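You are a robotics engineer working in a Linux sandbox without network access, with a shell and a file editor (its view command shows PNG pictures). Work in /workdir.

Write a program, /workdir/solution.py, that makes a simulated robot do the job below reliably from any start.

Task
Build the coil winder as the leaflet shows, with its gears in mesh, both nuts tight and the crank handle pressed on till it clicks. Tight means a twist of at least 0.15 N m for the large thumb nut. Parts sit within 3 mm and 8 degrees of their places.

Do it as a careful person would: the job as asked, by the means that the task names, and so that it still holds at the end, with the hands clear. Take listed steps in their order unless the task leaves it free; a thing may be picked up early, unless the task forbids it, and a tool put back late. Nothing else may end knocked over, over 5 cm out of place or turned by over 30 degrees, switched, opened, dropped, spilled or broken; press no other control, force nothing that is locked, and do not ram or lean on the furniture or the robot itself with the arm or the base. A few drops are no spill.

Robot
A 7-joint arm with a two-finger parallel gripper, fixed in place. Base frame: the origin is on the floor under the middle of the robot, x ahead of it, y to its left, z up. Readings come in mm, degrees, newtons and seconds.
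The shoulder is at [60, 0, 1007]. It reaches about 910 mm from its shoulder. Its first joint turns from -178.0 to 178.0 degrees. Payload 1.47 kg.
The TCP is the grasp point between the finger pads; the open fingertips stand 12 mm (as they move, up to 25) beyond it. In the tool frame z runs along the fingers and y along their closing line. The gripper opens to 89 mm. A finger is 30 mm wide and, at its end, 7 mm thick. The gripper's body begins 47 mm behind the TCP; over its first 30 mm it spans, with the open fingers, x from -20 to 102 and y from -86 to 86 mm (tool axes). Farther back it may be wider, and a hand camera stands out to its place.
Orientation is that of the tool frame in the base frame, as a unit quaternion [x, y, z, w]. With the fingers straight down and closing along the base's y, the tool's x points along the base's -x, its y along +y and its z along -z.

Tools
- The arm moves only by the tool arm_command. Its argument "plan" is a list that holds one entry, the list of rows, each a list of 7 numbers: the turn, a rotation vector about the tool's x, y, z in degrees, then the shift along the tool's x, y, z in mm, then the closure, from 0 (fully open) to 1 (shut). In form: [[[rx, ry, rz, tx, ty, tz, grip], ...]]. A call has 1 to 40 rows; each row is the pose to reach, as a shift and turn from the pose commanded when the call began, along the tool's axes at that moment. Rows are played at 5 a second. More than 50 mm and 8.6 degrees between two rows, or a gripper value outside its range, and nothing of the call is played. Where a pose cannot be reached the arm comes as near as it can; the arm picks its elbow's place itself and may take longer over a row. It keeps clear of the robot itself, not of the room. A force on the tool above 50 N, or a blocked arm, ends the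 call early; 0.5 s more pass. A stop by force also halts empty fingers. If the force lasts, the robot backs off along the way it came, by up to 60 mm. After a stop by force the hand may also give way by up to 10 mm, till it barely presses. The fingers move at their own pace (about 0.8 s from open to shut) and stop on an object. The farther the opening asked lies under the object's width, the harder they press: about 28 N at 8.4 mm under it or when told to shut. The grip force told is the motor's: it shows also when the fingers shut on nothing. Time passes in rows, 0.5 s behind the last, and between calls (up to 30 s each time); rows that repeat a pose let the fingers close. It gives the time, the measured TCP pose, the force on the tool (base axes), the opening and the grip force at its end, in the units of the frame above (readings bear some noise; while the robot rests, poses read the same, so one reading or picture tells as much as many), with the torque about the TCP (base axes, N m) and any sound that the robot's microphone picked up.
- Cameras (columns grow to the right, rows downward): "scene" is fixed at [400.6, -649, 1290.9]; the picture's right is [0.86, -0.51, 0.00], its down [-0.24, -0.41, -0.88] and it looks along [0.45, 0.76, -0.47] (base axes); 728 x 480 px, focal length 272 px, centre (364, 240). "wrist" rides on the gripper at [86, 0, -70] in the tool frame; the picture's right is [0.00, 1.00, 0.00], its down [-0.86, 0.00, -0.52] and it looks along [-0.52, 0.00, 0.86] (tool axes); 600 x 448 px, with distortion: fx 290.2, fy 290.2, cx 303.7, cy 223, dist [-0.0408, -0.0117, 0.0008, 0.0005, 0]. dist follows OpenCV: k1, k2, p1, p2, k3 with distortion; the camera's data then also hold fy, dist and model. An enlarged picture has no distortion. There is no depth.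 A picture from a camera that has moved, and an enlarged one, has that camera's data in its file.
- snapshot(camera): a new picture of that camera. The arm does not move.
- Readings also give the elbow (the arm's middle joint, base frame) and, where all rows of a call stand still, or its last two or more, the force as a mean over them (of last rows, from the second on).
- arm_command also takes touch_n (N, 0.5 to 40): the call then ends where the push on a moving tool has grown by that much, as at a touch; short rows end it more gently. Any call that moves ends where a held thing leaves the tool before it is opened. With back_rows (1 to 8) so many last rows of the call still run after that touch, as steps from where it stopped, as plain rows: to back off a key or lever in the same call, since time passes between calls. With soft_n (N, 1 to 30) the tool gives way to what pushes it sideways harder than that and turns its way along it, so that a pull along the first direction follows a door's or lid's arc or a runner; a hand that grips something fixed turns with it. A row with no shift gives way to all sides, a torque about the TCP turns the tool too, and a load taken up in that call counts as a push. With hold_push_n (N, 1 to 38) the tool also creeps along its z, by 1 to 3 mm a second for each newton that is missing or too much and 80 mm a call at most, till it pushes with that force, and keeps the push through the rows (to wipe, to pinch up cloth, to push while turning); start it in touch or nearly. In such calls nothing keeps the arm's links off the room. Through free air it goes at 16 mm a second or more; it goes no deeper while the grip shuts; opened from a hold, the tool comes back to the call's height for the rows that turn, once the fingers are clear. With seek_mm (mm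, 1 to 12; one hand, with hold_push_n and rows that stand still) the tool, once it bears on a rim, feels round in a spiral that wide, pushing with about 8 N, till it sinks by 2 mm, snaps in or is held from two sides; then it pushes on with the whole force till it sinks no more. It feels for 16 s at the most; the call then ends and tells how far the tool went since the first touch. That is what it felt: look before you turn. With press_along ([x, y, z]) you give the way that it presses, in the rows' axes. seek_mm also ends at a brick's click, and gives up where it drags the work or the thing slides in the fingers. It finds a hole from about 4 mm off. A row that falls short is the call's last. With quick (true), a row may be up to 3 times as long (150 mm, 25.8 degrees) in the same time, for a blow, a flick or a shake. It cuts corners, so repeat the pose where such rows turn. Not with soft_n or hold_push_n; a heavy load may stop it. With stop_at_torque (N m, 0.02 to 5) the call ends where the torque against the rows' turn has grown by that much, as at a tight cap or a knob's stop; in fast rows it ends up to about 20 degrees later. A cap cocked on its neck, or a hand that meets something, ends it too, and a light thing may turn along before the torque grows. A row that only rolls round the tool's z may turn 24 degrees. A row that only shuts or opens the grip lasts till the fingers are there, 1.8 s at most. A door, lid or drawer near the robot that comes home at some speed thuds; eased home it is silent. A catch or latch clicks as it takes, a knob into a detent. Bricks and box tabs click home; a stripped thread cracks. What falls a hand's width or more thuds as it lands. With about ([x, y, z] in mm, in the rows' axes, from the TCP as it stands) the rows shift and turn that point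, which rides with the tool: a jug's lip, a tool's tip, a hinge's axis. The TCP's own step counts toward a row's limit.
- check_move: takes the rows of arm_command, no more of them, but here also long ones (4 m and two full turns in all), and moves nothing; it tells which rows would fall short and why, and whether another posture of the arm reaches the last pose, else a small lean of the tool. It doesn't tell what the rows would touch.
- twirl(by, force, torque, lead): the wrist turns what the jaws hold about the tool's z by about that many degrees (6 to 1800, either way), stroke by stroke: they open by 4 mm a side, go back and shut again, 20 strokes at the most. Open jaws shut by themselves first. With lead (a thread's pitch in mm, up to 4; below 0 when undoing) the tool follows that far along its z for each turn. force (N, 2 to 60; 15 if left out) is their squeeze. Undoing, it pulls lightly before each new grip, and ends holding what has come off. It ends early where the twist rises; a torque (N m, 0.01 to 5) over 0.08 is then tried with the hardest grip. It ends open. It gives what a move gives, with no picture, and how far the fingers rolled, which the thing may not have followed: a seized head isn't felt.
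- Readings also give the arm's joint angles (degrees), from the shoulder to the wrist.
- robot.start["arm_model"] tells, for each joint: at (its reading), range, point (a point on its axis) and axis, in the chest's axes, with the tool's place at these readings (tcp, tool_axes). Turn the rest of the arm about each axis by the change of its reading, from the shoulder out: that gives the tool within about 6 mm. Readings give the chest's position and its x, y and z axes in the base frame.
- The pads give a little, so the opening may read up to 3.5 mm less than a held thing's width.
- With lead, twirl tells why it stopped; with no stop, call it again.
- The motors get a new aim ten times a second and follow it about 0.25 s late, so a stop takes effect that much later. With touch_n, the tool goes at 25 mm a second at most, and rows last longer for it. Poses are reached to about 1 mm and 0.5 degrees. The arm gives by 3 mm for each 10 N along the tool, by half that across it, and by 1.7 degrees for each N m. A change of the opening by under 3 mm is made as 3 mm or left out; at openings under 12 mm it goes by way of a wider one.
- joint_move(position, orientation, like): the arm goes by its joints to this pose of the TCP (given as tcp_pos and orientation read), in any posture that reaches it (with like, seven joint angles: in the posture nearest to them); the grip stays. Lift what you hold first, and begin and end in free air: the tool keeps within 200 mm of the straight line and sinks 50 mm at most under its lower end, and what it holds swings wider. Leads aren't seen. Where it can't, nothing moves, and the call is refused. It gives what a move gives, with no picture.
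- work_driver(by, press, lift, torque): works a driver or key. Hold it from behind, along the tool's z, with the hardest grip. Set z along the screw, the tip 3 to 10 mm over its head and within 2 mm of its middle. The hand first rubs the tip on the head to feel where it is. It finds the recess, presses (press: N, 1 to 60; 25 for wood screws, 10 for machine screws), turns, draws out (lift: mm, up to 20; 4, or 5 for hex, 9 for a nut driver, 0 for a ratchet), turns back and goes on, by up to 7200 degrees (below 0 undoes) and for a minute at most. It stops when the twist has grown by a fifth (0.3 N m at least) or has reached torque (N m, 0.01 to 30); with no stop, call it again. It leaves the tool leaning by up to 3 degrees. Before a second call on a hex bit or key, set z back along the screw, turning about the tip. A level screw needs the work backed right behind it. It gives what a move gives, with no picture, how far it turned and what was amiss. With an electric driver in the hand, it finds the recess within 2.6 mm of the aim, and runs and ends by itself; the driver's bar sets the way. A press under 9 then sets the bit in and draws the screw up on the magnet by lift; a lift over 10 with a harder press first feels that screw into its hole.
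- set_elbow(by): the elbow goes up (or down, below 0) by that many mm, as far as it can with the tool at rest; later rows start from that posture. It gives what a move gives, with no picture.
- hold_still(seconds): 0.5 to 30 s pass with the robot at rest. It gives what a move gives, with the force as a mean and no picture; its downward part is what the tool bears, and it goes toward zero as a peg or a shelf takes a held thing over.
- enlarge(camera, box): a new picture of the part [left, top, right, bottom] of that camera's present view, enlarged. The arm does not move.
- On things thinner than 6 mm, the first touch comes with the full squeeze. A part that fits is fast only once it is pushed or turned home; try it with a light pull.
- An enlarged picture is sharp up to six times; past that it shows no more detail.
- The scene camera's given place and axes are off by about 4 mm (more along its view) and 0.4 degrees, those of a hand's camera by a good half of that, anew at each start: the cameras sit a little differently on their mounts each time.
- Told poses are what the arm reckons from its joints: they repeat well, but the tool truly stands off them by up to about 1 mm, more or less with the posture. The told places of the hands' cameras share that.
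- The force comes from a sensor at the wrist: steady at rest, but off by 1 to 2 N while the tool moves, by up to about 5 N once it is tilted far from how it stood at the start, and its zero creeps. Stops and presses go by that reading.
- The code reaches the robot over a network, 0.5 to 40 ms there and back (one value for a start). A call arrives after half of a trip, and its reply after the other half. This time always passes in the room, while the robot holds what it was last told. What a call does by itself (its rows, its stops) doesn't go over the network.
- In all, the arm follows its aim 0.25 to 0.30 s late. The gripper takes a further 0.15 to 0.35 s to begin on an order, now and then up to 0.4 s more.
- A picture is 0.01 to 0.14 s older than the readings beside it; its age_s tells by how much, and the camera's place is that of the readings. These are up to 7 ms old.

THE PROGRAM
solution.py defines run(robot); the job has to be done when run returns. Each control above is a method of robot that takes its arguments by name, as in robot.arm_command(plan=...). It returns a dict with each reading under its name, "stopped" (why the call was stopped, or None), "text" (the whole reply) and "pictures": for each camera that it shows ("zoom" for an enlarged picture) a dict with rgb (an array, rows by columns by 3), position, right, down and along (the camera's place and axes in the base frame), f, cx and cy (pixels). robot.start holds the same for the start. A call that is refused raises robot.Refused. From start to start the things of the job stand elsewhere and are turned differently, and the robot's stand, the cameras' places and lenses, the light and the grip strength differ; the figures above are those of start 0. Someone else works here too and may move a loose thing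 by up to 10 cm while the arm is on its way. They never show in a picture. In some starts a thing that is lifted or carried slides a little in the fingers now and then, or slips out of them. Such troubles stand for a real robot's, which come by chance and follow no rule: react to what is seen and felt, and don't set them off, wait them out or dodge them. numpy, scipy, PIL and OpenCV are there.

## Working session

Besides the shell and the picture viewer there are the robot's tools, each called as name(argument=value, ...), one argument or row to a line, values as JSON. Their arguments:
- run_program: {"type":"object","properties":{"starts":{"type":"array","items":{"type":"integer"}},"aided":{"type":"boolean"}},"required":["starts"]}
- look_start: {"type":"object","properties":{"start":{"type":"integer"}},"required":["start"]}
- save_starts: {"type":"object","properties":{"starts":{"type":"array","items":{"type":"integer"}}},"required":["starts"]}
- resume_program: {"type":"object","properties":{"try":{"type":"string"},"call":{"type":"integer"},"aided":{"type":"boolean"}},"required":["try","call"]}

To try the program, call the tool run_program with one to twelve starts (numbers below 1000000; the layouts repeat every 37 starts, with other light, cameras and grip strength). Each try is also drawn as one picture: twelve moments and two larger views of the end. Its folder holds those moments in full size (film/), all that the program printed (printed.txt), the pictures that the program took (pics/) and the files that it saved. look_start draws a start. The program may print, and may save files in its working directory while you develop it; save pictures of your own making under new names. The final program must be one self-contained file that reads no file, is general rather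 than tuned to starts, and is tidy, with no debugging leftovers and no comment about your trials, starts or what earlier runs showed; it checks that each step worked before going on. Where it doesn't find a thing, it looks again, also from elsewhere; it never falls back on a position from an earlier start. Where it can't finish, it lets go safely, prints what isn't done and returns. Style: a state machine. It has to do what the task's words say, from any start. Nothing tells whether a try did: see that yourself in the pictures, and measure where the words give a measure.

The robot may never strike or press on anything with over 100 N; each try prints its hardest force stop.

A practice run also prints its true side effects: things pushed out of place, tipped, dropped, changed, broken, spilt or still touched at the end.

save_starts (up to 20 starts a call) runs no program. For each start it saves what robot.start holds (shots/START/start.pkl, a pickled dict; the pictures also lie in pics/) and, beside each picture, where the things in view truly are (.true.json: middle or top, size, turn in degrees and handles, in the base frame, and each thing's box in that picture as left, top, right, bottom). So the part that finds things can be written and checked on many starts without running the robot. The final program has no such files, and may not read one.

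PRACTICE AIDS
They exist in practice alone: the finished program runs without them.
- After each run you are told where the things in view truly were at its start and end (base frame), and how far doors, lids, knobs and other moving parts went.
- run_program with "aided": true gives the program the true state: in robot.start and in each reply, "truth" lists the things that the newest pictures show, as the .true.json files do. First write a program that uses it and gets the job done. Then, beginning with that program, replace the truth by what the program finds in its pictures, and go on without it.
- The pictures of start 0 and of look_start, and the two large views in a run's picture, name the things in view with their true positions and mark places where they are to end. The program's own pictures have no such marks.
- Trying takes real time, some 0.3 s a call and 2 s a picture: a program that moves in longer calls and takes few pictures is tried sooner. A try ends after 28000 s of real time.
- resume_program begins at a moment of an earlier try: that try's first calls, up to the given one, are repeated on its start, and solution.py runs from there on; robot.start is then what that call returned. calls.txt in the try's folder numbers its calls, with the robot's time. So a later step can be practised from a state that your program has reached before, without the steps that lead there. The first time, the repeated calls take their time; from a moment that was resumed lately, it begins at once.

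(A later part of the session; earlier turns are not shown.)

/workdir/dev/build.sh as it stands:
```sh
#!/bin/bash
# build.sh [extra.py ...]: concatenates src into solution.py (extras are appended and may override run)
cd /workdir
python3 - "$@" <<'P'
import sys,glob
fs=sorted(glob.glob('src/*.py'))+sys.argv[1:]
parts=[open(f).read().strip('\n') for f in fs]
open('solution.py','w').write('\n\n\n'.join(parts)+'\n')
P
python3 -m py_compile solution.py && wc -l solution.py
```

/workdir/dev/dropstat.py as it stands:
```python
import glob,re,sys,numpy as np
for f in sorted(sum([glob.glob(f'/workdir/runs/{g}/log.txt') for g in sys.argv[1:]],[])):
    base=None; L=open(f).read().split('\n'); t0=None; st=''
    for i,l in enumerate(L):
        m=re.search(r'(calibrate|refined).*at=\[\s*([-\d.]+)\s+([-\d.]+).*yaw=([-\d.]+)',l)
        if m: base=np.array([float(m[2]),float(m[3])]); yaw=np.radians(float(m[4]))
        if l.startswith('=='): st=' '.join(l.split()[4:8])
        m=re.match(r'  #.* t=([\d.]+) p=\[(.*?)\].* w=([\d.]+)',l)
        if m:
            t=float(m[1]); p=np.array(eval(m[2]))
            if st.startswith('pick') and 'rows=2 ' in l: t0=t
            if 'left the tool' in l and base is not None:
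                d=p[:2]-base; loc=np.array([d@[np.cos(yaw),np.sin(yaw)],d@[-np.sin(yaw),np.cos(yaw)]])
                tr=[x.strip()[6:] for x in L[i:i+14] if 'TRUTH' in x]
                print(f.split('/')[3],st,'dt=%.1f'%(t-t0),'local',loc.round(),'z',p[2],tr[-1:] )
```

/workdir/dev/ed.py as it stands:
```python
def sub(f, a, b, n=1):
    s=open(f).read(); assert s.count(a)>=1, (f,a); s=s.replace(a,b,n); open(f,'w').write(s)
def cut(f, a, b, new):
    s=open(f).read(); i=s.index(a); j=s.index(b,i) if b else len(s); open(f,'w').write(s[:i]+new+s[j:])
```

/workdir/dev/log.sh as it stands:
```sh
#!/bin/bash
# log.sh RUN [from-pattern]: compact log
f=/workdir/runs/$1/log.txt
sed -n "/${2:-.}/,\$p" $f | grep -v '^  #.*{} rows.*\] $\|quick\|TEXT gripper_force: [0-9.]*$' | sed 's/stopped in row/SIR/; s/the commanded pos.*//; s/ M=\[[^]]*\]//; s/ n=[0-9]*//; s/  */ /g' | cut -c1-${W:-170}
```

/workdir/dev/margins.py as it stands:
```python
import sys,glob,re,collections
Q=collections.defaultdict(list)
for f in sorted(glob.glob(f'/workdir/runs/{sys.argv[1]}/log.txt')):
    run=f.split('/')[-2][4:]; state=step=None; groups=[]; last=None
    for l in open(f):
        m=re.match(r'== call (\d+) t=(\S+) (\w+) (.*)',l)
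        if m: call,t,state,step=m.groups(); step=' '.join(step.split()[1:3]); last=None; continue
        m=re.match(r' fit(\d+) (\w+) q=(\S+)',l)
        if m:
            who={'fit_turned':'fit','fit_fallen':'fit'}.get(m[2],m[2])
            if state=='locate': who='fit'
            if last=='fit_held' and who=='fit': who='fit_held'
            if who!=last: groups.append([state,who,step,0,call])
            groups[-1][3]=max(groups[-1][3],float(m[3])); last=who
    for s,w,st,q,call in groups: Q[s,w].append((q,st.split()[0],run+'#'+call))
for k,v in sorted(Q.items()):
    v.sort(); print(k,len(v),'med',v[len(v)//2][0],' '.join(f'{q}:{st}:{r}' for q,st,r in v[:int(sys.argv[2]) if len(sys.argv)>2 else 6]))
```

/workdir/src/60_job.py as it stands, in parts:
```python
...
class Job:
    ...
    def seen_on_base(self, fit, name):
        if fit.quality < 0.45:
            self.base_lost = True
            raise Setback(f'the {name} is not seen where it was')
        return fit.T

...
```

```bash
cd /workdir && for r in runs/028_*; do echo $r; grep -B3 'release the nut' $r/log.txt | grep twists | sed 's/  */ /g'; done; W=150 dev/log.sh 028_start9 "locate the handle" | grep "==\|grasp\|TRUTH" | head -30
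```

```text
runs/028_start13
runs/028_start14
twists [0.12 0.15 0.14 0.18 0.1 0.11 0.21 0.19 0.21 0.29]
twists [0.17 0.21 0.23 0.28]
runs/028_start19
twists [0.08 0.13 0.18 0.21 0.26]
twists [0.09 0.11 0.15 0.15 0.16 0.22 0.31]
runs/028_start3
twists [0.12 0.03 0.09 0.15 0.15 0.2 0.22 0.28]
twists [0.17 0.2 0.27]
runs/028_start4
twists [0.25]
twists [0.21 0.23 0.3 ]
runs/028_start44
twists [0.28]
twists [0.13 0.18 0.17 0.21 0.28]
runs/028_start45
twists [0.09 0.09 0.12 0.14 0.13 0.2 0.2 0.27]
twists [0.11 0.15 0.21 0.27]
runs/028_start47
twists [0.05 0.11 0.15 0.15 0.24]
twists [0.17 0.16 0.21 0.2 0.33]
runs/028_start52
twists [0.05 0.03 0.13 0.13 0.16 0.18 0.14 0.09 0.14 0.19 0.24]
twists [0.21 0.17 0.19 0.28]
runs/028_start53
twists [0.11 0.13 0.17 0.16 0.2 0.24]
twists [0.2 0.19 0.23 0.25]
runs/028_start6
twists [0.07 0.13 0.17 0.22 0.26]
twists [0.2 0.22 0.29]
runs/028_start9
twists [0.27]
twists [0.12 0.23 0.24]
== call 703 t=1027.8 locate the handle on the wheel
== call 706 t=1038.9 locate the handle on the wheel
== call 710 t=1050.3 locate the handle on the wheel
== call 713 t=1054.3 pick the handle on the wheel
grasp 17.8 (np.float64(22.725579768015933), np.float64(0.0)) True 87.31529751248556
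== call 721 t=1067.8 set_down the handle on the wheel
== call 728 t=1081.6 locate the handle on the wheel
== call 731 t=1085.0 pick the handle on the wheel
grasp 5.8 (np.float64(144.10140067219038), np.float64(-25.000000000000004)) True 87.3263608120673
== call 738 t=1102.0 set_down the handle on the wheel
== call 745 t=1118.6 locate the handle on the wheel
== call 748 t=1124.0 pick the handle on the wheel
grasp 0.3 (np.float64(1.6729303960626964), np.float64(8.24536424814782e-31)) False 0.0004247144179834183
== call 755 t=1133.3 aim the handle on the wheel
== call 762 t=1143.0 insert the handle on the wheel
== call 763 t=1146.2 release the handle on the wheel
== call 765 t=1149.1 check the handle on the wheel
== call 767 t=1149.1 press the handle on the wheel
 TRUTH red hand wheel [480.0, 353.0, 789.0] yaw 130.0 tilt 4
== call 776 t=1167.0 check the handle on the wheel
== call 778 t=1167.0 next_step the handle on the wheel
== call 778 t=1167.0 retire the handle on the wheel
```

```bash
cd /workdir && grep -ho "TEXT \[[^]]*\]" runs/02[3-8]_*/log.txt | sort | uniq -c | sort -rn | head; cat dev/drops.sh; dev/drops.sh '028_*' | cut -c1-200; python3 dev/dropstat.py '02[3-68]_*' | tail -30
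```

```text
    989 TEXT [None]
     21 TEXT [snap]
      1 TEXT [thud]
      1 TEXT [thud, thud]
#!/bin/bash
# drops.sh RUNGLOB : what slipped out, and where it came to rest
for f in /workdir/runs/$1/log.txt; do awk -v n=$(basename $(dirname $f)) '/^== call/{s=$5" "$6" "$7" "$8} /^  #.*left the tool/{match($0,/p=\[[^]]*\]/); p=substr($0,RSTART,RLENGTH); printf "%s %s %s\n", n, s, p; k=12} /TRUTH/&&k>0{print "      " $0} {k--}' $f; done
028_start13 aim the riser on p=[648.4, 385.0, 832.0]
028_start3 aim the wheel on p=[575.3, 333.9, 827.5]
028_start47 aim the yellow gear p=[146.5, 492.2, 841.1]
028_start52 aim the yellow gear p=[403.9, 538.2, 841.5]
028_start6 set_down the handle on p=[550.8, 196.9, 856.9]
        TRUTH black crank handle [568.0, 175.0, 739.0] yaw 42.0 tilt 87
023_start3 pick the pillar at dt=1.7 local [-68. -82.] z 830.3 []
023_start5 set_down the handle on dt=6.3 local [-208.  239.] z 858.0 ['black crank handle [758.0, -3.0, 743.0] yaw 20.0 tilt 0']
024_start13 pick the top plate dt=1.8 local [-314.   19.] z 830.4 []
024_start16 aim the wheel on dt=3.6 local [216. -29.] z 826.4 []
024_start19 aim the yellow gear dt=5.0 local [ 83. -34.] z 840.3 []
026_start3 aim the nut at dt=5.5 local [ 252. -132.] z 830.4 []
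026_start6 aim the orange gear dt=4.0 local [ 14. -48.] z 836.1 ['orange crank gear [346.0, 271.0, 747.0] yaw 93.0 tilt 123']
028_start13 aim the riser on dt=4.6 local [109. -40.] z 832.0 []
028_start3 aim the wheel on dt=5.3 local [ -31. -109.] z 827.5 []
028_start47 aim the yellow gear dt=3.6 local [-315.  -52.] z 841.1 []
028_start52 aim the yellow gear dt=3.3 local [ -35. -218.] z 841.5 []
028_start6 set_down the handle on dt=4.0 local [325.  76.] z 856.9 ['black crank handle [568.0, 175.0, 739.0] yaw 42.0 tilt 87']
```

```bash
cd /workdir && cat > /tmp/e.py <<'E'
exec(open('/workdir/dev/ed.py').read())
sub('src/60_job.py',"        if fit.quality < 0.45:\n","        if fit.quality < 0.4:\n")
E
python3 /tmp/e.py; dev/build.sh dev/x_dev.py
```

```text
2062 solution.py
```

run_program(
  starts=[37,38,39,40,41,42,43,46,48,49,50,51],
  aided=true,
)

```text
start 37: the program ran to its end; ended at 847 s after 497 calls; force stops 0; side effects: none; picture: runs/029_start37/film.png
truly, at the start (base frame, mm): winder base middle [541.0, 340.0, 755.0], turned -95.0 degrees; orange crank gear middle [422.0, 670.0, 752.0], turned 165.0 degrees; teal double gear middle [399.0, 553.0, 741.0], turned -129.0 degrees; purple riser middle [455.0, 275.0, 736.0], turned -110.0 degrees; yellow spindle gear middle [490.0, 525.0, 746.0], turned -139.0 degrees; walnut top plate middle [597.0, 82.0, 745.0], turned -97.0 degrees; white pillar middle [452.0, 204.0, 743.0], turned -170.0 degrees; white pillar middle [635.0, 557.0, 743.0], turned -35.0 degrees; red hand wheel middle [427.0, 393.0, 743.0], turned -80.0 degrees; blue bobbin middle [372.0, 97.0, 746.0], turned -13.0 degrees; large thumb nut middle [552.0, 492.0, 737.0], turned 25.0 degrees; large thumb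 nut middle [480.0, 30.0, 737.0], turned -6.0 degrees; black crank handle middle [495.0, 167.0, 739.0], turned -103.0 degrees
truly, at the end (base frame, mm): winder base middle [541.0, 340.0, 755.0], turned -95.0 degrees; orange crank gear middle [544.0, 378.0, 766.0], turned 143.0 degrees; teal double gear middle [541.0, 340.0, 754.0], turned -105.0 degrees; yellow spindle gear middle [537.0, 301.0, 772.0], turned -135.0 degrees; walnut top plate middle [541.0, 340.0, 771.0], turned -95.0 degrees; white pillar middle [533.0, 252.0, 755.0], turned -105.0 degrees; red hand wheel middle [544.0, 377.0, 789.0], turned 83.0 degrees; blue bobbin middle [537.0, 301.0, 792.0], turned 44.0 degrees; large thumb nut middle [549.0, 427.0, 780.0], turned 122.0 degrees; large thumb nut middle [532.0, 252.0, 780.0], turned 120.0 degrees; black crank handle middle [547.0, 397.0, 802.0], turned -152.0 degrees; plate rest middle [597.0, 82.0, 736.0], turned -97.0 degrees
setback: the arm stopped on its way: stopped in row 6: the held thing left the tool; the c
the coil winder is built

start 38: the program ran to its end; ended at 936 s after 582 calls; force stops 0; side effects: none; picture: runs/029_start38/film.png
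truly, at the start (base frame, mm): winder base middle [510.0, 204.0, 755.0], turned -123.0 degrees; orange crank gear middle [187.0, 451.0, 752.0], turned 42.0 degrees; teal double gear middle [444.0, 320.0, 741.0], turned 26.0 degrees; purple riser middle [329.0, 507.0, 736.0], turned -166.0 degrees; yellow spindle gear middle [315.0, 455.0, 746.0], turned -113.0 degrees; walnut top plate middle [729.0, 125.0, 745.0], turned -41.0 degrees; white pillar middle [333.0, 343.0, 743.0], turned 89.0 degrees; white pillar middle [516.0, 378.0, 743.0], turned -94.0 degrees; red hand wheel middle [642.0, 94.0, 743.0], turned 139.0 degrees; blue bobbin middle [570.0, 39.0, 746.0], turned -63.0 degrees; large thumb nut middle [422.0, 406.0, 737.0], turned -16.0 degrees; large thumb nut middle [600.0, -47.0, 737.0], turned 169.0 degrees; black crank handle middle [702.0, 49.0, 739.0], turned 118.0 degrees
truly, at the end (base frame, mm): winder base middle [508.0, 206.0, 755.0], turned -124.0 degrees; orange crank gear middle [530.0, 238.0, 766.0], turned -7.0 degrees; teal double gear middle [508.0, 206.0, 754.0], turned 36.0 degrees; yellow spindle gear middle [487.0, 175.0, 772.0], turned -113.0 degrees; walnut top plate middle [508.0, 207.0, 771.0], turned 56.0 degrees; white pillar middle [558.0, 279.0, 755.0], turned -24.0 degrees; white pillar middle [458.0, 134.0, 755.0], turned 23.0 degrees; red hand wheel middle [530.0, 238.0, 789.0], turned 113.0 degrees; blue bobbin middle [486.0, 175.0, 792.0], turned 7.0 degrees; large thumb nut middle [558.0, 279.0, 780.0], turned 138.0 degrees; large thumb nut middle [459.0, 134.0, 780.0], turned -43.0 degrees; black crank handle middle [522.0, 256.0, 802.0], turned -63.0 degrees; winder leaflet middle [512.0, 572.0, 863.0], turned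 -46.0 degrees; plate rest middle [729.0, 125.0, 736.0], turned -41.0 degrees; turntable leaflet middle [818.0, 273.0, 863.0], turned 135.0 degrees
the coil winder is built

start 39: the program ran to its end; ended at 829 s after 472 calls; force stops 0; side effects: none; picture: runs/029_start39/film.png
truly, at the start (base frame, mm): winder base middle [568.0, 217.0, 755.0], turned -96.0 degrees; orange crank gear middle [490.0, 407.0, 752.0], turned -112.0 degrees; teal double gear middle [601.0, 541.0, 741.0], turned -33.0 degrees; purple riser middle [365.0, 396.0, 736.0], turned 142.0 degrees; yellow spindle gear middle [407.0, 272.0, 746.0], turned 169.0 degrees; walnut top plate middle [597.0, -22.0, 745.0], turned -81.0 degrees; white pillar middle [450.0, 99.0, 743.0], turned -8.0 degrees; white pillar middle [411.0, 533.0, 743.0], turned 82.0 degrees; red hand wheel middle [498.0, -87.0, 743.0], turned 30.0 degrees; blue bobbin middle [390.0, -179.0, 746.0], turned -79.0 degrees; large thumb nut middle [452.0, 192.0, 737.0], turned 28.0 degrees; large thumb nut middle [414.0, -72.0, 737.0], turned 174.0 degrees; black crank handle middle [500.0, -3.0, 739.0], turned -127.0 degrees
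truly, at the end (base frame, mm): winder base middle [568.0, 217.0, 755.0], turned -96.0 degrees; orange crank gear middle [572.0, 255.0, 766.0], turned -98.0 degrees; teal double gear middle [568.0, 217.0, 754.0], turned -34.0 degrees; yellow spindle gear middle [564.0, 179.0, 772.0], turned -137.0 degrees; walnut top plate middle [568.0, 218.0, 771.0], turned 84.0 degrees; red hand wheel middle [572.0, 255.0, 789.0], turned 81.0 degrees; blue bobbin middle [565.0, 179.0, 792.0], turned 43.0 degrees; large thumb nut middle [577.0, 305.0, 780.0], turned -154.0 degrees; large thumb nut middle [559.0, 130.0, 780.0], turned -28.0 degrees; black crank handle middle [575.0, 275.0, 802.0], turned -45.0 degrees; winder leaflet middle [769.0, 390.0, 863.0], turned -90.0 degrees; plate rest middle [597.0, -22.0, 736.0], turned -81.0 degrees
setback: there is no way to take the pillar
the coil winder is built

start 40: the program ran to its end; ended at 1104 s after 745 calls; force stops 0; side effects: none; picture: runs/029_start40/film.png
truly, at the start (base frame, mm): winder base middle [689.0, 324.0, 755.0], turned -79.0 degrees; orange crank gear middle [562.0, 124.0, 752.0], turned -146.0 degrees; teal double gear middle [676.0, 527.0, 741.0], turned -73.0 degrees; purple riser middle [543.0, 461.0, 736.0], turned 35.0 degrees; yellow spindle gear middle [569.0, 307.0, 746.0], turned 150.0 degrees; walnut top plate middle [710.0, 89.0, 745.0], turned -85.0 degrees; white pillar middle [482.0, 301.0, 743.0], turned 54.0 degrees; white pillar middle [596.0, 377.0, 743.0], turned 85.0 degrees; red hand wheel middle [476.0, 375.0, 743.0], turned 0.0 degrees; blue bobbin middle [493.0, 217.0, 746.0], turned -9.0 degrees; large thumb nut middle [544.0, -44.0, 737.0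], turned -127.0 degrees; large thumb nut middle [677.0, -69.0, 737.0], turned 32.0 degrees; black crank handle middle [590.0, 200.0, 739.0], turned -145.0 degrees; red fuse middle [639.0, -220.0, 747.0], turned -90.0 degrees; plate rest middle [710.0, 89.0, 736.0], turned -85.0 degrees; nylon standoff middle [520.0, -255.0, 736.0], turned -90.0 degrees
truly, at the end (base frame, mm): winder base middle [690.0, 324.0, 755.0], turned -80.0 degrees; orange crank gear middle [683.0, 361.0, 766.0], turned -81.0 degrees; teal double gear middle [690.0, 324.0, 754.0], turned -50.0 degrees; walnut top plate middle [690.0, 324.0, 771.0], turned 100.0 degrees; white pillar middle [705.0, 237.0, 755.0], turned 94.0 degrees; white pillar middle [674.0, 410.0, 755.0], turned 115.0 degrees; red hand wheel middle [683.0, 361.0, 789.0], turned 99.0 degrees; blue bobbin middle [697.0, 286.0, 792.0], turned 66.0 degrees; large thumb nut middle [674.0, 410.0, 780.0], turned 14.0 degrees; large thumb nut middle [705.0, 237.0, 780.0], turned -153.0 degrees; black crank handle middle [680.0, 381.0, 802.0], turned -56.0 degrees; plate rest middle [710.0, 89.0, 736.0], turned -85.0 degrees
setback: there is no way to take the pillar
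setback: there is no way to take the pillar
the coil winder is built

start 41: the program ran to its end; ended at 694 s after 376 calls; force stops 0; side effects: cw pinion on the floor; picture: runs/029_start41/film.png
truly, at the start (base frame, mm): winder base middle [471.0, 269.0, 755.0], turned 141.0 degrees; orange crank gear middle [359.0, 578.0, 752.0], turned -33.0 degrees; teal double gear middle [448.0, 440.0, 741.0], turned -159.0 degrees; purple riser middle [551.0, 459.0, 736.0], turned 40.0 degrees; yellow spindle gear middle [488.0, 565.0, 746.0], turned 47.0 degrees; walnut top plate middle [569.0, -50.0, 745.0], turned -81.0 degrees; white pillar middle [570.0, 538.0, 743.0], turned -88.0 degrees; white pillar middle [591.0, 460.0, 743.0], turned 68.0 degrees; red hand wheel middle [480.0, -56.0, 743.0], turned 86.0 degrees; blue bobbin middle [354.0, -38.0, 746.0], turned 87.0 degrees; large thumb nut middle [321.0, 134.0, 737.0], turned 94.0 degrees; large thumb nut middle [298.0, 236.0, 737.0], turned -25.0 degrees; black crank handle middle [330.0, 78.0, 739.0], turned 102.0 degrees; plate rest middle [569.0, -50.0, 736.0], turned -81.0 degrees; turntable leaflet middle [721.0, 15.0, 863.0], turned 90.0 degrees
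truly, at the end (base frame, mm): winder base middle [471.0, 269.0, 755.0], turned 141.0 degrees; orange crank gear middle [501.0, 245.0, 766.0], turned -39.0 degrees; teal double gear middle [471.0, 269.0, 754.0], turned 110.0 degrees; purple riser middle [441.0, 293.0, 750.0], turned -10.0 degrees; walnut top plate middle [569.0, -50.0, 745.0], turned -81.0 degrees; white pillar middle [591.0, 460.0, 743.0], turned 68.0 degrees; red hand wheel middle [480.0, -56.0, 743.0], turned 86.0 degrees; blue bobbin middle [354.0, -38.0, 746.0], turned 87.0 degrees; large thumb nut middle [321.0, 134.0, 737.0], turned 94.0 degrees; large thumb nut middle [298.0, 236.0, 737.0], turned -25.0 degrees; black crank handle middle [330.0, 78.0, 739.0], turned 102.0 degrees; plate rest middle [569.0, -50.0, 736.0], turned -81.0 degrees; turntable leaflet middle [721.0, 15.0, 863.0], turned 90.0 degrees; red fuse middle [489.0, -270.0, 747.0], turned -90.0 degrees; stepper driver middle [541.0, -284.0, 749.0], turned -90.0 degrees; blue fuse middle [489.0, -310.0, 747.0], turned -90.0 degrees
setback: the arm stopped on its way: stopped in row 9: the held thing left the tool; the c
setback: the teal gear is not seen at its place
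setback: the teal gear is no longer there
setback: the arm stopped on its way: stopped in row 11: the held thing left the tool; the 
setback: the teal gear is not seen at its place
setback: the arm stopped on its way: stopped in row 8: the held thing left the tool; the c
setback: the yellow gear is not seen at its place
setback: the arm stopped on its way: stopped in row 6: the held thing left the tool; the c
not done: the yellow gear on the riser; the pillar at the orange end; the pillar at the yellow end; the top plate; the nut at the orange end; the nut at the yellow end; the wheel on the orange gear; the bobbin on the yellow gear; the handle on the wheel

start 42: the program ran to its end; ended at 924 s after 598 calls; force stops 0; side effects: none; picture: runs/029_start42/film.png
truly, at the start (base frame, mm): winder base middle [580.0, 352.0, 755.0], turned 153.0 degrees; orange crank gear middle [385.0, 549.0, 752.0], turned 37.0 degrees; teal double gear middle [298.0, 595.0, 741.0], turned -47.0 degrees; purple riser middle [334.0, 421.0, 736.0], turned 171.0 degrees; yellow spindle gear middle [408.0, 262.0, 746.0], turned -20.0 degrees; walnut top plate middle [782.0, 209.0, 745.0], turned -42.0 degrees; white pillar middle [521.0, 266.0, 743.0], turned -65.0 degrees; white pillar middle [431.0, 355.0, 743.0], turned -110.0 degrees; red hand wheel middle [748.0, -24.0, 743.0], turned -29.0 degrees; blue bobbin middle [532.0, 117.0, 746.0], turned 135.0 degrees; large thumb nut middle [630.0, 86.0, 737.0], turned 55.0 degrees; large thumb nut middle [694.0, 149.0, 737.0], turned 33.0 degrees; black crank handle middle [661.0, 11.0, 739.0], turned 14.0 degrees
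truly, at the end (base frame, mm): winder base middle [580.0, 352.0, 755.0], turned 153.0 degrees; orange crank gear middle [614.0, 335.0, 766.0], turned -23.0 degrees; teal double gear middle [580.0, 352.0, 754.0], turned 178.0 degrees; yellow spindle gear middle [546.0, 370.0, 772.0], turned -87.0 degrees; walnut top plate middle [580.0, 353.0, 771.0], turned -27.0 degrees; red hand wheel middle [614.0, 335.0, 789.0], turned -22.0 degrees; blue bobbin middle [546.0, 369.0, 792.0], turned 153.0 degrees; large thumb nut middle [658.0, 312.0, 780.0], turned 42.0 degrees; large thumb nut middle [501.0, 392.0, 780.0], turned -166.0 degrees; black crank handle middle [632.0, 327.0, 802.0], turned 75.0 degrees; plate rest middle [782.0, 209.0, 736.0], turned -42.0 degrees
the coil winder is built

start 43: the program ran to its end; ended at 896 s after 526 calls; force stops 0; side effects: none; picture: runs/029_start43/film.png
truly, at the start (base frame, mm): winder base middle [275.0, 387.0, 755.0], turned -48.0 degrees; orange crank gear middle [358.0, 451.0, 752.0], turned -91.0 degrees; teal double gear middle [64.0, 538.0, 741.0], turned -126.0 degrees; purple riser middle [209.0, 578.0, 736.0], turned -107.0 degrees; yellow spindle gear middle [114.0, 677.0, 746.0], turned 103.0 degrees; walnut top plate middle [558.0, 312.0, 745.0], turned -47.0 degrees; white pillar middle [266.0, 550.0, 743.0], turned 18.0 degrees; white pillar middle [174.0, 652.0, 743.0], turned 93.0 degrees; red hand wheel middle [547.0, 38.0, 743.0], turned -54.0 degrees; blue bobbin middle [437.0, 421.0, 746.0], turned 46.0 degrees; large thumb nut middle [451.0, 260.0, 737.0], turned 95.0 degrees; large thumb nut middle [456.0, 67.0, 737.0], turned 85.0 degrees; black crank handle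 middle [560.0, 207.0, 739.0], turned -106.0 degrees; winder leaflet middle [374.0, 713.0, 863.0], turned -45.0 degrees; plate rest middle [558.0, 312.0, 736.0], turned -47.0 degrees
truly, at the end (base frame, mm): winder base middle [274.0, 386.0, 755.0], turned -48.0 degrees; orange crank gear middle [249.0, 414.0, 766.0], turned -110.0 degrees; teal double gear middle [274.0, 386.0, 754.0], turned -96.0 degrees; walnut top plate middle [275.0, 386.0, 771.0], turned 133.0 degrees; white pillar middle [334.0, 322.0, 755.0], turned 25.0 degrees; red hand wheel middle [249.0, 414.0, 789.0], turned 130.0 degrees; blue bobbin middle [300.0, 358.0, 792.0], turned -59.0 degrees; large thumb nut middle [215.0, 451.0, 780.0], turned -89.0 degrees; large thumb nut middle [334.0, 321.0, 780.0], turned -106.0 degrees; black crank handle middle [236.0, 429.0, 802.0], turned -50.0 degrees; winder leaflet middle [374.0, 713.0, 863.0], turned -45.0 degrees
setback: the arm stopped on its way: stopped in row 7: the held thing left the tool; the c
the coil winder is built

start 46: the program ran to its end; ended at 1533 s after 931 calls; force stops 5, the hardest at 52 N; side effects: none; picture: runs/029_start46/film.png
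truly, at the start (base frame, mm): winder base middle [506.0, 324.0, 755.0], turned -49.0 degrees; orange crank gear middle [306.0, 233.0, 752.0], turned -76.0 degrees; teal double gear middle [300.0, 424.0, 741.0], turned 134.0 degrees; purple riser middle [379.0, 281.0, 736.0], turned -36.0 degrees; yellow spindle gear middle [218.0, 464.0, 746.0], turned -176.0 degrees; walnut top plate middle [724.0, 161.0, 745.0], turned -52.0 degrees; white pillar middle [270.0, 506.0, 743.0], turned -113.0 degrees; white pillar middle [172.0, 368.0, 743.0], turned -37.0 degrees; red hand wheel middle [572.0, 133.0, 743.0], turned -85.0 degrees; blue bobbin middle [649.0, 70.0, 746.0], turned -102.0 degrees; large thumb nut middle [455.0, 44.0, 737.0], turned 22.0 degrees; large thumb nut middle [384.0, 201.0, 737.0], turned 102.0 degrees; black crank handle middle [745.0, -2.0, 739.0], turned 22.0 degrees; winder leaflet middle [515.0, 572.0, 863.0], turned -45.0 degrees
truly, at the end (base frame, mm): winder base middle [505.0, 325.0, 755.0], turned -49.0 degrees; orange crank gear middle [480.0, 354.0, 766.0], turned -158.0 degrees; teal double gear middle [506.0, 325.0, 754.0], turned 44.0 degrees; yellow spindle gear middle [531.0, 296.0, 772.0], turned 105.0 degrees; walnut top plate middle [506.0, 325.0, 771.0], turned -49.0 degrees; red hand wheel middle [480.0, 354.0, 789.0], turned 142.0 degrees; blue bobbin middle [531.0, 296.0, 792.0], turned -136.0 degrees; large thumb nut middle [564.0, 259.0, 780.0], turned -2.0 degrees; large thumb nut middle [447.0, 391.0, 780.0], turned -103.0 degrees; black crank handle middle [496.0, 340.0, 801.0], turned -143.0 degrees; winder leaflet middle [515.0, 572.0, 863.0], turned -45.0 degrees; plate rest middle [724.0, 161.0, 736.0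], turned -52.0 degrees
setback: the handle does not click
setback: the handle does not click
setback: the handle does not click
setback: the handle does not click
setback: the handle does not click
setback: the handle does not click
setback: the handle does not click
setback: the handle does not click
setback: the handle does not click
setback: the handle does not click
not done: the handle on the wheel

start 48: the program ran to its end; ended at 540 s after 271 calls; force stops 0; side effects: none; picture: runs/029_start48/film.png
truly, at the start (base frame, mm): winder base middle [415.0, 447.0, 755.0], turned -55.0 degrees; orange crank gear middle [177.0, 493.0, 752.0], turned 169.0 degrees; teal double gear middle [283.0, 387.0, 741.0], turned 14.0 degrees; purple riser middle [258.0, 583.0, 736.0], turned 115.0 degrees; yellow spindle gear middle [545.0, 343.0, 746.0], turned 138.0 degrees; walnut top plate middle [734.0, 195.0, 745.0], turned -56.0 degrees; white pillar middle [519.0, 300.0, 743.0], turned 72.0 degrees; white pillar middle [287.0, 650.0, 743.0], turned -91.0 degrees; red hand wheel middle [546.0, 152.0, 743.0], turned 111.0 degrees; blue bobbin middle [668.0, 27.0, 746.0], turned -171.0 degrees; large thumb nut middle [576.0, 250.0, 737.0], turned 70.0 degrees; large thumb nut middle [734.0, 84.0, 737.0], turned 68.0 degrees; black crank handle middle [448.0, 230.0, 739.0], turned 42.0 degrees; winder leaflet middle [515.0, 643.0, 863.0], turned -45.0 degrees
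truly, at the end (base frame, mm): winder base middle [415.0, 447.0, 755.0], turned -55.0 degrees; orange crank gear middle [393.0, 479.0, 766.0], turned 125.0 degrees; teal double gear middle [416.0, 447.0, 754.0], turned -54.0 degrees; purple riser middle [438.0, 416.0, 750.0], turned -155.0 degrees; yellow spindle gear middle [543.0, 293.0, 741.0], turned 132.0 degrees; walnut top plate middle [734.0, 195.0, 745.0], turned -56.0 degrees; white pillar middle [517.0, 299.0, 743.0], turned 71.0 degrees; white pillar middle [287.0, 650.0, 743.0], turned -91.0 degrees; red hand wheel middle [546.0, 152.0, 743.0], turned 111.0 degrees; blue bobbin middle [668.0, 27.0, 746.0], turned -171.0 degrees; large thumb nut middle [576.0, 250.0, 737.0], turned 70.0 degrees; large thumb nut middle [734.0, 84.0, 737.0], turned 68.0 degrees; black crank handle middle [448.0, 230.0, 739.0], turned 42.0 degrees; plate rest middle [734.0, 195.0, 736.0], turned -56.0 degrees; turntable leaflet middle [818.0, 344.0, 863.0], turned 135.0 degrees
setback: the arm stopped on its way: stopped in row 6: the held thing left the tool; the c
setback: the riser is not seen at its place
setback: the arm stopped on its way: stopped in row 6: the held thing left the tool; the c
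setback: the fingers met something on their way to the yellow gear
setback: the fingers met something on their way to the yellow gear
setback: the fingers met something on their way to the yellow gear
setback: the fingers met something on their way to the yellow gear
setback: the fingers met something on their way to the yellow gear
setback: the fingers met something on their way to the yellow gear
setback: the fingers met something on their way to the yellow gear
not done: the yellow gear on the riser; the pillar at the orange end; the pillar at the yellow end; the top plate; the nut at the orange end; the nut at the yellow end; the wheel on the orange gear; the bobbin on the yellow gear; the handle on the wheel

start 49: the program ran to its end; ended at 1246 s after 767 calls; force stops 4, the hardest at 50 N; side effects: none; picture: runs/029_start49/film.png
truly, at the start (base frame, mm): winder base middle [535.0, 256.0, 755.0], turned 47.0 degrees; orange crank gear middle [587.0, 518.0, 752.0], turned -165.0 degrees; teal double gear middle [483.0, 471.0, 741.0], turned 175.0 degrees; purple riser middle [586.0, 441.0, 736.0], turned 30.0 degrees; yellow spindle gear middle [558.0, 647.0, 746.0], turned 23.0 degrees; walnut top plate middle [620.0, 1.0, 745.0], turned -85.0 degrees; white pillar middle [373.0, 137.0, 743.0], turned -11.0 degrees; white pillar middle [501.0, 531.0, 743.0], turned -9.0 degrees; red hand wheel middle [407.0, -37.0, 743.0], turned 179.0 degrees; blue bobbin middle [389.0, 54.0, 746.0], turned 135.0 degrees; large thumb nut middle [551.0, 32.0, 737.0], turned -28.0 degrees; large thumb nut middle [489.0, 78.0, 737.0], turned -147.0 degrees; black crank handle middle [508.0, -56.0, 739.0], turned -135.0 degrees; winder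 leaflet middle [768.0, 491.0, 863.0], turned -91.0 degrees
truly, at the end (base frame, mm): winder base middle [534.0, 256.0, 755.0], turned 47.0 degrees; orange crank gear middle [508.0, 228.0, 766.0], turned 170.0 degrees; teal double gear middle [534.0, 256.0, 754.0], turned 175.0 degrees; yellow spindle gear middle [561.0, 284.0, 772.0], turned 66.0 degrees; walnut top plate middle [535.0, 255.0, 771.0], turned 47.0 degrees; white pillar middle [475.0, 192.0, 755.0], turned 5.0 degrees; red hand wheel middle [508.0, 228.0, 789.0], turned -130.0 degrees; blue bobbin middle [561.0, 284.0, 792.0], turned -114.0 degrees; large thumb nut middle [595.0, 320.0, 780.0], turned 128.0 degrees; large thumb nut middle [474.0, 192.0, 780.0], turned 5.0 degrees; black crank handle middle [523.0, 234.0, 801.0], turned -77.0 degrees; plate rest middle [620.0, 1.0, 736.0], turned -85.0 degrees; turntable leaflet middle [771.0, 65.0, 863.0], turned 90.0 degrees
setback: the handle does not click
setback: the handle does not click
setback: the handle does not click
setback: the handle does not click
setback: the handle does not click
setback: the handle does not click
setback: the handle does not click
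setback: the handle does not click
setback: the handle does not click
setback: the handle does not click
not done: the handle on the wheel

start 50: the program ran to its end; ended at 948 s after 582 calls; force stops 0; side effects: none; picture: runs/029_start50/film.png
truly, at the start (base frame, mm): winder base middle [628.0, 270.0, 755.0], turned 100.0 degrees; orange crank gear middle [468.0, 242.0, 752.0], turned 10.0 degrees; teal double gear middle [537.0, 459.0, 741.0], turned -85.0 degrees; yellow spindle gear middle [443.0, 499.0, 746.0], turned -173.0 degrees; walnut top plate middle [664.0, -43.0, 745.0], turned -94.0 degrees; white pillar middle [515.0, 316.0, 743.0], turned 31.0 degrees; white pillar middle [504.0, 178.0, 743.0], turned 15.0 degrees; red hand wheel middle [513.0, 94.0, 743.0], turned -33.0 degrees; blue bobbin middle [483.0, 12.0, 746.0], turned 166.0 degrees; large thumb nut middle [549.0, -2.0, 737.0], turned 85.0 degrees; large thumb nut middle [560.0, -154.0, 737.0], turned -101.0 degrees; black crank handle middle [435.0, -132.0, 739.0], turned 167.0 degrees
truly, at the end (base frame, mm): winder base middle [628.0, 270.0, 755.0], turned 100.0 degrees; orange crank gear middle [635.0, 233.0, 766.0], turned 39.0 degrees; teal double gear middle [628.0, 270.0, 754.0], turned -36.0 degrees; walnut top plate middle [628.0, 271.0, 771.0], turned -79.0 degrees; white pillar middle [644.0, 183.0, 755.0], turned 44.0 degrees; red hand wheel middle [635.0, 233.0, 789.0], turned -80.0 degrees; blue bobbin middle [621.0, 308.0, 792.0], turned -110.0 degrees; large thumb nut middle [644.0, 184.0, 780.0], turned -135.0 degrees; large thumb nut middle [612.0, 357.0, 780.0], turned 93.0 degrees; black crank handle middle [638.0, 213.0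, 802.0], turned -34.0 degrees; plate rest middle [664.0, -43.0, 736.0], turned -94.0 degrees; turntable leaflet middle [821.0, 15.0, 863.0], turned 90.0 degrees
the coil winder is built

start 51: the program ran to its end; ended at 1167 s after 809 calls; force stops 0; side effects: none; picture: runs/029_start51/film.png
truly, at the start (base frame, mm): winder base middle [695.0, 281.0, 755.0], turned -96.0 degrees; orange crank gear middle [597.0, 454.0, 752.0], turned -127.0 degrees; teal double gear middle [548.0, 630.0, 741.0], turned 36.0 degrees; purple riser middle [527.0, 354.0, 736.0], turned 39.0 degrees; yellow spindle gear middle [653.0, 596.0, 746.0], turned -4.0 degrees; walnut top plate middle [717.0, 45.0, 745.0], turned -94.0 degrees; white pillar middle [510.0, 160.0, 743.0], turned 159.0 degrees; white pillar middle [474.0, 425.0, 743.0], turned 101.0 degrees; red hand wheel middle [568.0, -17.0, 743.0], turned -32.0 degrees; blue bobbin middle [566.0, 122.0, 746.0], turned -162.0 degrees; large thumb nut middle [481.0, 281.0, 737.0], turned 123.0 degrees; large thumb nut middle [694.0, 456.0, 737.0], turned -72.0 degrees; black crank handle middle [453.0, 123.0, 739.0], turned -180.0 degrees
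truly, at the end (base frame, mm): winder base middle [695.0, 282.0, 755.0], turned -96.0 degrees; orange crank gear middle [699.0, 320.0, 766.0], turned -99.0 degrees; teal double gear middle [695.0, 282.0, 754.0], turned 56.0 degrees; walnut top plate middle [695.0, 281.0, 771.0], turned -96.0 degrees; white pillar middle [685.0, 195.0, 755.0], turned -167.0 degrees; red hand wheel middle [699.0, 320.0, 789.0], turned 78.0 degrees; blue bobbin middle [691.0, 244.0, 792.0], turned -120.0 degrees; large thumb nut middle [686.0, 194.0, 780.0], turned -108.0 degrees; large thumb nut middle [704.0, 369.0, 780.0], turned -66.0 degrees; black crank handle middle [703.0, 339.0, 802.0], turned 110.0 degrees; plate rest middle [717.0, 45.0, 736.0], turned -94.0 degrees
setback: the arm stopped on its way: stopped in row 9: the held thing left the tool; the c
setback: the handle is not seen at its place
setback: the arm stopped on its way: stopped in row 7: the held thing left the tool; the c
the coil winder is built
```

```bash
cd /workdir
W=190 dev/log.sh 029_start46 "insert the handle" | grep -v "fit_turned\|refined" | head -60
```

```text
== call 718 t=1072.1 insert the handle on the wheel
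 #719 {'touch_n': 4.5} rows=13 t=1075.3 p=[493.7, 339.2, 819.0] F=[-0.9, -0.9, 3.7] w=17.2 q=[58, 28, -22, 108, 14, 47, 66] 
left -0.2630208482062244
== call 719 t=1075.3 release the handle on the wheel
== call 721 t=1078.2 check the handle on the wheel
over 0.03110715507830264
== call 723 t=1078.2 press the handle on the wheel
 #725 {'touch_n': 4} rows=21 t=1085.1 p=[494.4, 339.8, 838.9] F=[-0.3, 0.4, 0.9] w=0.0 q=[60, 26, -24, 107, 13, 50, 79] SIR 18: the force on the tool changed by as much as was asked; the com
 TEXT [None] gripper_force: 21.7
press [ 0.4 -0.9 5.2] [0.24 0.01 0.34]
 TRUTH red hand wheel [481.0, 353.0, 789.0] yaw 132.0 tilt 4
press [-0.3 -1.9 10.9] [1.74 0.21 0.24]
press [ 0.6 -2.6 14.8] [1.74 0.11 0.04]
press [ 0.7 -3.7 19. ] [ 1.64 0.11 -0.06]
press [ 1.5 -4.9 24.6] [ 1.54 0.21 -0.16]
press [ 2.7 -4.7 28.5] [ 1.34 -0.29 -0.26]
press [ 2.4 -6.4 33.2] [ 1.54 0.01 -0.26]
press [ 1.7 -7.8 39.1] [ 1.84 0.01 -0.56]
press [ 3.4 -8.3 43.1] [ 1.34 0.01 -0.66]
press [ 3.3 -9.1 48.7] [ 1.34 0.01 -0.66]
SETBACK the handle does not click
== call 736 t=1103.1 recover the handle on the wheel
 #739 hold_still {'seconds': 2} rows= t=1108.1 p=[495.8, 341.4, 873.3] F=[-0.4, 0.4, 0.2] w=26.8 q=[60, 23, -24, 105, 12, 55, 80] 
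 TEXT [None] mean force: [-0.37, 0.32, 0.26] | gripper_force: 0.0
== call 740 t=1108.1 inspect the handle on the wheel
== call 741 t=1116.8 check the handle on the wheel
over -0.29226372817879565
== call 743 t=1116.8 press the handle on the wheel
 #745 {'touch_n': 4} rows=21 t=1130.7 p=[494.1, 340.1, 839.1] F=[0.1, 0.1, 1.8] w=0.0 q=[61, 26, -25, 107, 14, 50, 78] SIR 18: the force on the tool changed by as much as was asked; the comm
 TEXT [None] gripper_force: 22.7
press [ 0.1 -0.4 5.6] [0.68 0.06 0.34]
press [ 0.5 -1.6 11.1] [1.48 0.16 0.14]
press [ 1.1 -2.2 15.2] [1.68 0.16 0.04]
press [ 1.2 -3. 19.1] [ 1.88 0.16 -0.06]
press [ 2.4 -3.9 24.4] [ 1.58 0.26 -0.16]
press [ 3.1 -4.4 28.8] [ 1.28 0.16 -0.16]
press [ 3.6 -5.4 34. ] [ 1.98 -0.04 -0.56]
press [ 4.5 -5.9 38.2] [ 1.18 -0.44 -0.46]
press [ 4.3 -7.8 42.3] [ 1.78 0.06 -0.46]
press [ 5. -8.4 47.4] [ 1.68 -0.14 -0.56]
 #756 {} rows=5 t=1147.5 p=[495.8, 340.4, 839.1] F=[-0.7, -0.6, 4.9] w=0.0 q=[61, 25, -25, 110, 14, 46, 79] SIR 4: the force on the tool passed its limit at 52 N (the readings are from af
 TEXT [None] gripper_force: 22.7 | stops so far: 1, the hardest at 52 N
SETBACK the handle does not click
== call 757 t=1149.9 recover the handle on the wheel
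 #760 hold_still {'seconds': 2} rows= t=1154.9 p=[509.9, 340.7, 907.3] F=[-0.2, 0.2, 0.3] w=26.8 q=[60, 21, -26, 103, 11, 56, 80] 
 TEXT [None] mean force: [-0.35, 0.28, 0.18] | gripper_force: 0.0 | stops so far: 1, the hardest at 52 N
== call 761 t=1154.9 inspect the handle on the wheel
== call 763 t=1164.4 check the handle on the wheel
over -0.0032565725374524845
== call 765 t=1164.4 press the handle on the wheel
 #767 {'touch_n': 4} rows=21 t=1178.1 p=[493.7, 341.3, 838.8] F=[0.1, 0.0, 1.0] w=0.0 q=[63, 27, -28, 107, 16, 50, 77] SIR 18: the force on the tool changed by as much as was asked; the comm
 TEXT [None] gripper_force: 22.5 | stops so far: 1, the hardest at 52 N
press [ 0.6 -0.4 5.7] [ 0.22 -0.07 -0.06]
press [ 0.6 -1.6 9.7] [ 1.42 -0.17 -0.36]
press [ 1.1 -1.9 15.7] [ 1.62 -0.07 -0.56]
press [ 1.4 -2.8 19.8] [ 1.62 0.03 -0.66]
press [ 1.8 -3.2 23.4] [ 1.62 0.13 -0.76]
press [ 0.9 -5. 30. ] [ 1.62 0.23 -0.66]
press [ 1.5 -6.5 35.4] [ 1.52 0.43 -0.66]
press [ 2.4 -5.6 39. ] [ 1.32 0.03 -0.66]
```

```bash
cd /workdir && W=190 dev/log.sh 029_start49 "insert the handle" | grep -v "fit_turned\|refined" | head -42; for r in runs/02[89]_*; do echo $r $(grep '^press' $r/log.txt | head -12 | awk '{gsub(/[\[\]]/," "); printf "%s ", $4}') $(grep -c snap $r/log.txt); done
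```

```text
== call 556 t=881.6 insert the handle on the wheel
 #557 {'touch_n': 4.5} rows=13 t=885.0 p=[529.0, 233.4, 820.3] F=[0.1, -0.5, 0.1] w=17.2 q=[12, 22, 15, 115, -8, 44, 5] SIR 13: the force on the tool changed by as much as was asked; the com
 TEXT [None] gripper_force: 28.0
left 0.6922035038684271
== call 557 t=885.0 release the handle on the wheel
== call 559 t=887.9 check the handle on the wheel
over -0.09393493468758152
== call 561 t=887.9 press the handle on the wheel
 #563 {'touch_n': 4} rows=21 t=894.9 p=[528.9, 232.8, 839.3] F=[0.2, 0.0, 0.2] w=0.0 q=[13, 20, 15, 114, -7, 46, 11] SIR 19: the force on the tool changed by as much as was asked; the comman
 TEXT [None] gripper_force: 22.0
 TRUTH red hand wheel [509.0, 228.0, 789.0] yaw -133.0 tilt 5
press [ 1. -0.8 4.7] [1. 0.96 0.29]
press [ 1.5 -0.3 9.3] [1.1 0.66 0.19]
press [ 2.4 -0.1 13. ] [ 1.5 0.76 -0.01]
press [ 2.7 0.3 16.8] [ 1.2 0.46 -0.01]
press [ 3. -0.1 22.2] [ 1.8 0.86 -0.31]
press [ 4.4 0.6 25.4] [ 1.6 0.56 -0.41]
press [ 4.5 0.4 31.1] [ 1.5 0.56 -0.41]
press [ 5.5 0.8 34.5] [ 1.2 0.66 -0.51]
press [ 5.6 0.7 38.7] [ 1.1 0.76 -0.51]
press [ 3.8 0.3 45. ] [ 1.2 0.66 -0.61]
 #574 {} rows=5 t=911.8 p=[529.7, 234.4, 838.8] F=[-0.2, -0.9, 1.4] w=0.0 q=[13, 18, 14, 117, -7, 42, 12] SIR 5: the force on the tool passed its limit at 50 N (the readings are from af
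 TEXT [None] gripper_force: 21.8 | stops so far: 1, the hardest at 50 N
SETBACK the handle does not click
== call 575 t=914.2 recover the handle on the wheel
 #578 hold_still {'seconds': 2} rows= t=919.2 p=[542.5, 239.9, 907.1] F=[0.8, -0.8, -1.0] w=26.8 q=[13, 15, 15, 110, -5, 53, 10] 
 TEXT [None] mean force: [0.69, -0.86, -0.93] | gripper_force: 0.1 | stops so far: 1, the hardest at 50 N
== call 579 t=919.2 inspect the handle on the wheel
== call 580 t=922.3 check the handle on the wheel
over -0.13828347787807616
== call 582 t=922.3 press the handle on the wheel
 #584 {'touch_n': 4} rows=21 t=930.4 p=[527.9, 233.3, 839.4] F=[0.4, -0.5, 0.1] w=0.0 q=[14, 20, 14, 114, -6, 46, 11] SIR 19: the force on the tool changed by as much as was asked; the comma
 TEXT [None] gripper_force: 21.5 | stops so far: 1, the hardest at 50 N
press [ 1.6 -0.6 4.5] [0.57 0.13 0.49]
press [ 2.1 -0.2 9. ] [1.87 0.73 0.19]
press [ 2.8 -0.4 12.9] [1.97 0.73 0.09]
press [ 3.5 -0.1 17. ] [ 1.97 0.43 -0.11]
press [ 4.1 -0.4 21.9] [1.27 0.43 0.19]
press [ 4.9 -0.1 25.3] [ 1.47 0.53 -0.01]
press [ 5.9 -0.1 30. ] [ 1.57 1.03 -0.41]
press [ 6. 0.3 34.1] [ 1.57 0.63 -0.41]
press [ 7.4 0.3 37.6] [ 1.27 0.63 -0.41]
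runs/028_start13 0
runs/028_start14 4. 7.2 10.8 13.7 17.7 20.4 23.1 1
runs/028_start19 5. 8.3 11.6 14.4 1
runs/028_start3 4. 8.1 10.9 14.1 16.5 1
runs/028_start4 4.2 8.8 13.2 18.8 21.8 1
runs/028_start44 4.7 8.3 13.8 15.9 1
runs/028_start45 4.8 10. 13.5 18.3 1
runs/028_start47 5.4 9.7 14.8 20. 1
runs/028_start52 5. 8.2 11.5 14.3 18.3 21.6 24. 1
runs/028_start53 0
runs/028_start6 6. 10.5 1
runs/028_start9 6.6 10.7 14.5 18.8 23.1 1
runs/029_start37 5.1 8.7 12.1 15.7 18.7 1
runs/029_start38 4.7 8.7 13.7 19.3 23.8 28.1 1
runs/029_start39 5.3 9.6 13.1 16.5 19.7 1
runs/029_start40 3.6 6.9 10.6 13.1 16.3 18.9 1
runs/029_start41 0
runs/029_start42 4.6 7.9 11.4 14.7 18.2 23. 25.5 1
runs/029_start43 4.9 9.7 14.4 21.4 25.8 32.1 36.1 41.3 1
runs/029_start46 5.2 10.9 14.8 19. 24.6 28.5 33.2 39.1 43.1 48.7 5.6 11.1 0
runs/029_start48 0
runs/029_start49 4.7 9.3 13. 16.8 22.2 25.4 31.1 34.5 38.7 45. 4.5 9. 0
runs/029_start50 5. 9.6 13.7 16.8 1
runs/029_start51 4.8 7.8 10.6 13.5 16.1 1
```

```bash
cd /workdir && for s in 46 49; do W=190 dev/log.sh 029_start$s "aim the wheel" | grep  "== .*\(aim\|check\)\|fit_turned" | head -16; done; ls runs/029_start46 | grep jpg | tail -3
```

```text
== call 635 t=933.8 aim the wheel on the orange gear
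 fit170 fit_turned q=0.96 d=[-0.07 -0.02 0.06 0. 0. -0.03] at=[480.16 354.02 742.96] yaw=11.7 tilt=0.0
== call 645 t=950.7 check the wheel on the orange gear
 fit174 fit_turned q=0.84 d=[ 0.29 -0.23 0.48 0. 0. -0.07] at=[480.06 353.82 775.87] yaw=131.7 tilt=0.0
 fit175 fit_turned q=0.85 d=[-0.31 0.37 -0.71 0. 0. -0.07] at=[480.06 353.81 775.88] yaw=131.7 tilt=0.0
 fit176 fit_turned q=0.85 d=[-0.31 0.37 -0.71 0. 0. -0.07] at=[480.06 353.81 775.88] yaw=131.7 tilt=0.0
 fit177 fit_turned q=0.74 d=[-0.07 -0.04 -0.43 0. 0. -1.99] at=[649. 70.81 729.57] yaw=-2.0 tilt=0.0
 fit178 fit_turned q=0.92 d=[ -0.03 -0.05 -0.35 0. 0. -10.69] at=[649.04 70.8 729.65] yaw=19.3 tilt=0.0
== call 656 t=966.3 aim the bobbin on the yellow gear
 fit184 fit_turned q=0.95 d=[-0.09 -0.23 0.18 0. -0. -0.02] at=[530.94 296.16 755.08] yaw=-106.6 tilt=0.0
 fit185 fit_turned q=0.58 d=[-0.11 -0.23 0.07 0. 0. 3.13] at=[530.93 296.16 754.97] yaw=-58.5 tilt=0.0
== call 666 t=979.8 check the bobbin on the yellow gear
 fit189 fit_turned q=0.91 d=[0.39 0.19 0.3 0. 0. 1.33] at=[531.14 296.52 775.7 ] yaw=-46.7 tilt=0.0
 fit190 fit_turned q=0.71 d=[ 0.39 -0.41 0.31 0. 0. -0.8 ] at=[531.13 296.52 775.71] yaw=-21.9 tilt=0.0
 fit191 fit_turned q=0.92 d=[-0.36 0.19 -0.89 0. 0. -1.51] at=[531.14 296.52 775.71] yaw=-46.6 tilt=0.0
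 fit192 fit_turned q=0.74 d=[-0.43 0.25 -1.01 0. 0. 3.06] at=[531.07 296.59 775.59] yaw=-12.0 tilt=0.0
== call 488 t=780.9 aim the wheel on the orange gear
 fit167 fit_turned q=0.87 d=[-0.07 0.12 0.16 0. -0. -0.07] at=[508.75 227.56 743.31] yaw=-13.5 tilt=0.0
== call 499 t=794.3 check the wheel on the orange gear
 fit171 fit_turned q=0.86 d=[-0.23 -0.05 0.02 -0. 0. -0.12] at=[508.41 227.53 775.67] yaw=-133.6 tilt=0.0
 fit172 fit_turned q=0.87 d=[-0.23 -0.05 -0.38 -0. 0. -0.12] at=[508.41 227.53 775.67] yaw=-133.5 tilt=0.0
 fit173 fit_turned q=0.87 d=[-0.23 -0.05 -0.38 -0. 0. -0.12] at=[508.41 227.53 775.67] yaw=-133.5 tilt=0.0
 fit174 fit_turned q=0.76 d=[-0.29 -0.26 -0.23 -0. -0. 1.41] at=[389.15 54.18 729.77] yaw=1.4 tilt=0.0
 fit175 fit_turned q=0.73 d=[-0.37 -0.23 -0.36 -0. -0. -2.71] at=[389.06 54.21 729.64] yaw=27.3 tilt=0.0
== call 510 t=808.8 aim the bobbin on the yellow gear
 fit184 fit_turned q=0.90 d=[-0.12 0.04 0.26 0. -0. 0.03] at=[561.37 283.73 755.41] yaw=65.5 tilt=0.0
 fit185 fit_turned q=0.49 d=[-0.12 0.07 0.1 0. 0. -1.09] at=[561.37 283.76 755.25] yaw=79.4 tilt=0.0
== call 520 t=824.1 check the bobbin on the yellow gear
 fit189 fit_turned q=0.90 d=[ 0.22 -0.15 0.04 0. -0. -0.04] at=[561.45 284.04 775.68] yaw=125.5 tilt=0.0
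 fit190 fit_turned q=0.72 d=[ 0.23 -0.15 0.01 0. -0. 0.16] at=[561.46 284.04 775.65] yaw=155.7 tilt=0.0
 fit191 fit_turned q=0.91 d=[ 0.22 0.44 0.42 0. -0. -0.05] at=[561.45 284.03 775.67] yaw=125.4 tilt=0.0
 fit192 fit_turned q=0.72 d=[ 0.23 0.44 0.4 0. -0. 0.02] at=[561.46 284.03 775.64] yaw=155.5 tilt=0.0
fit269_refined.jpg
fit270_fit_turned.jpg
fit271_fit_turned.jpg
```

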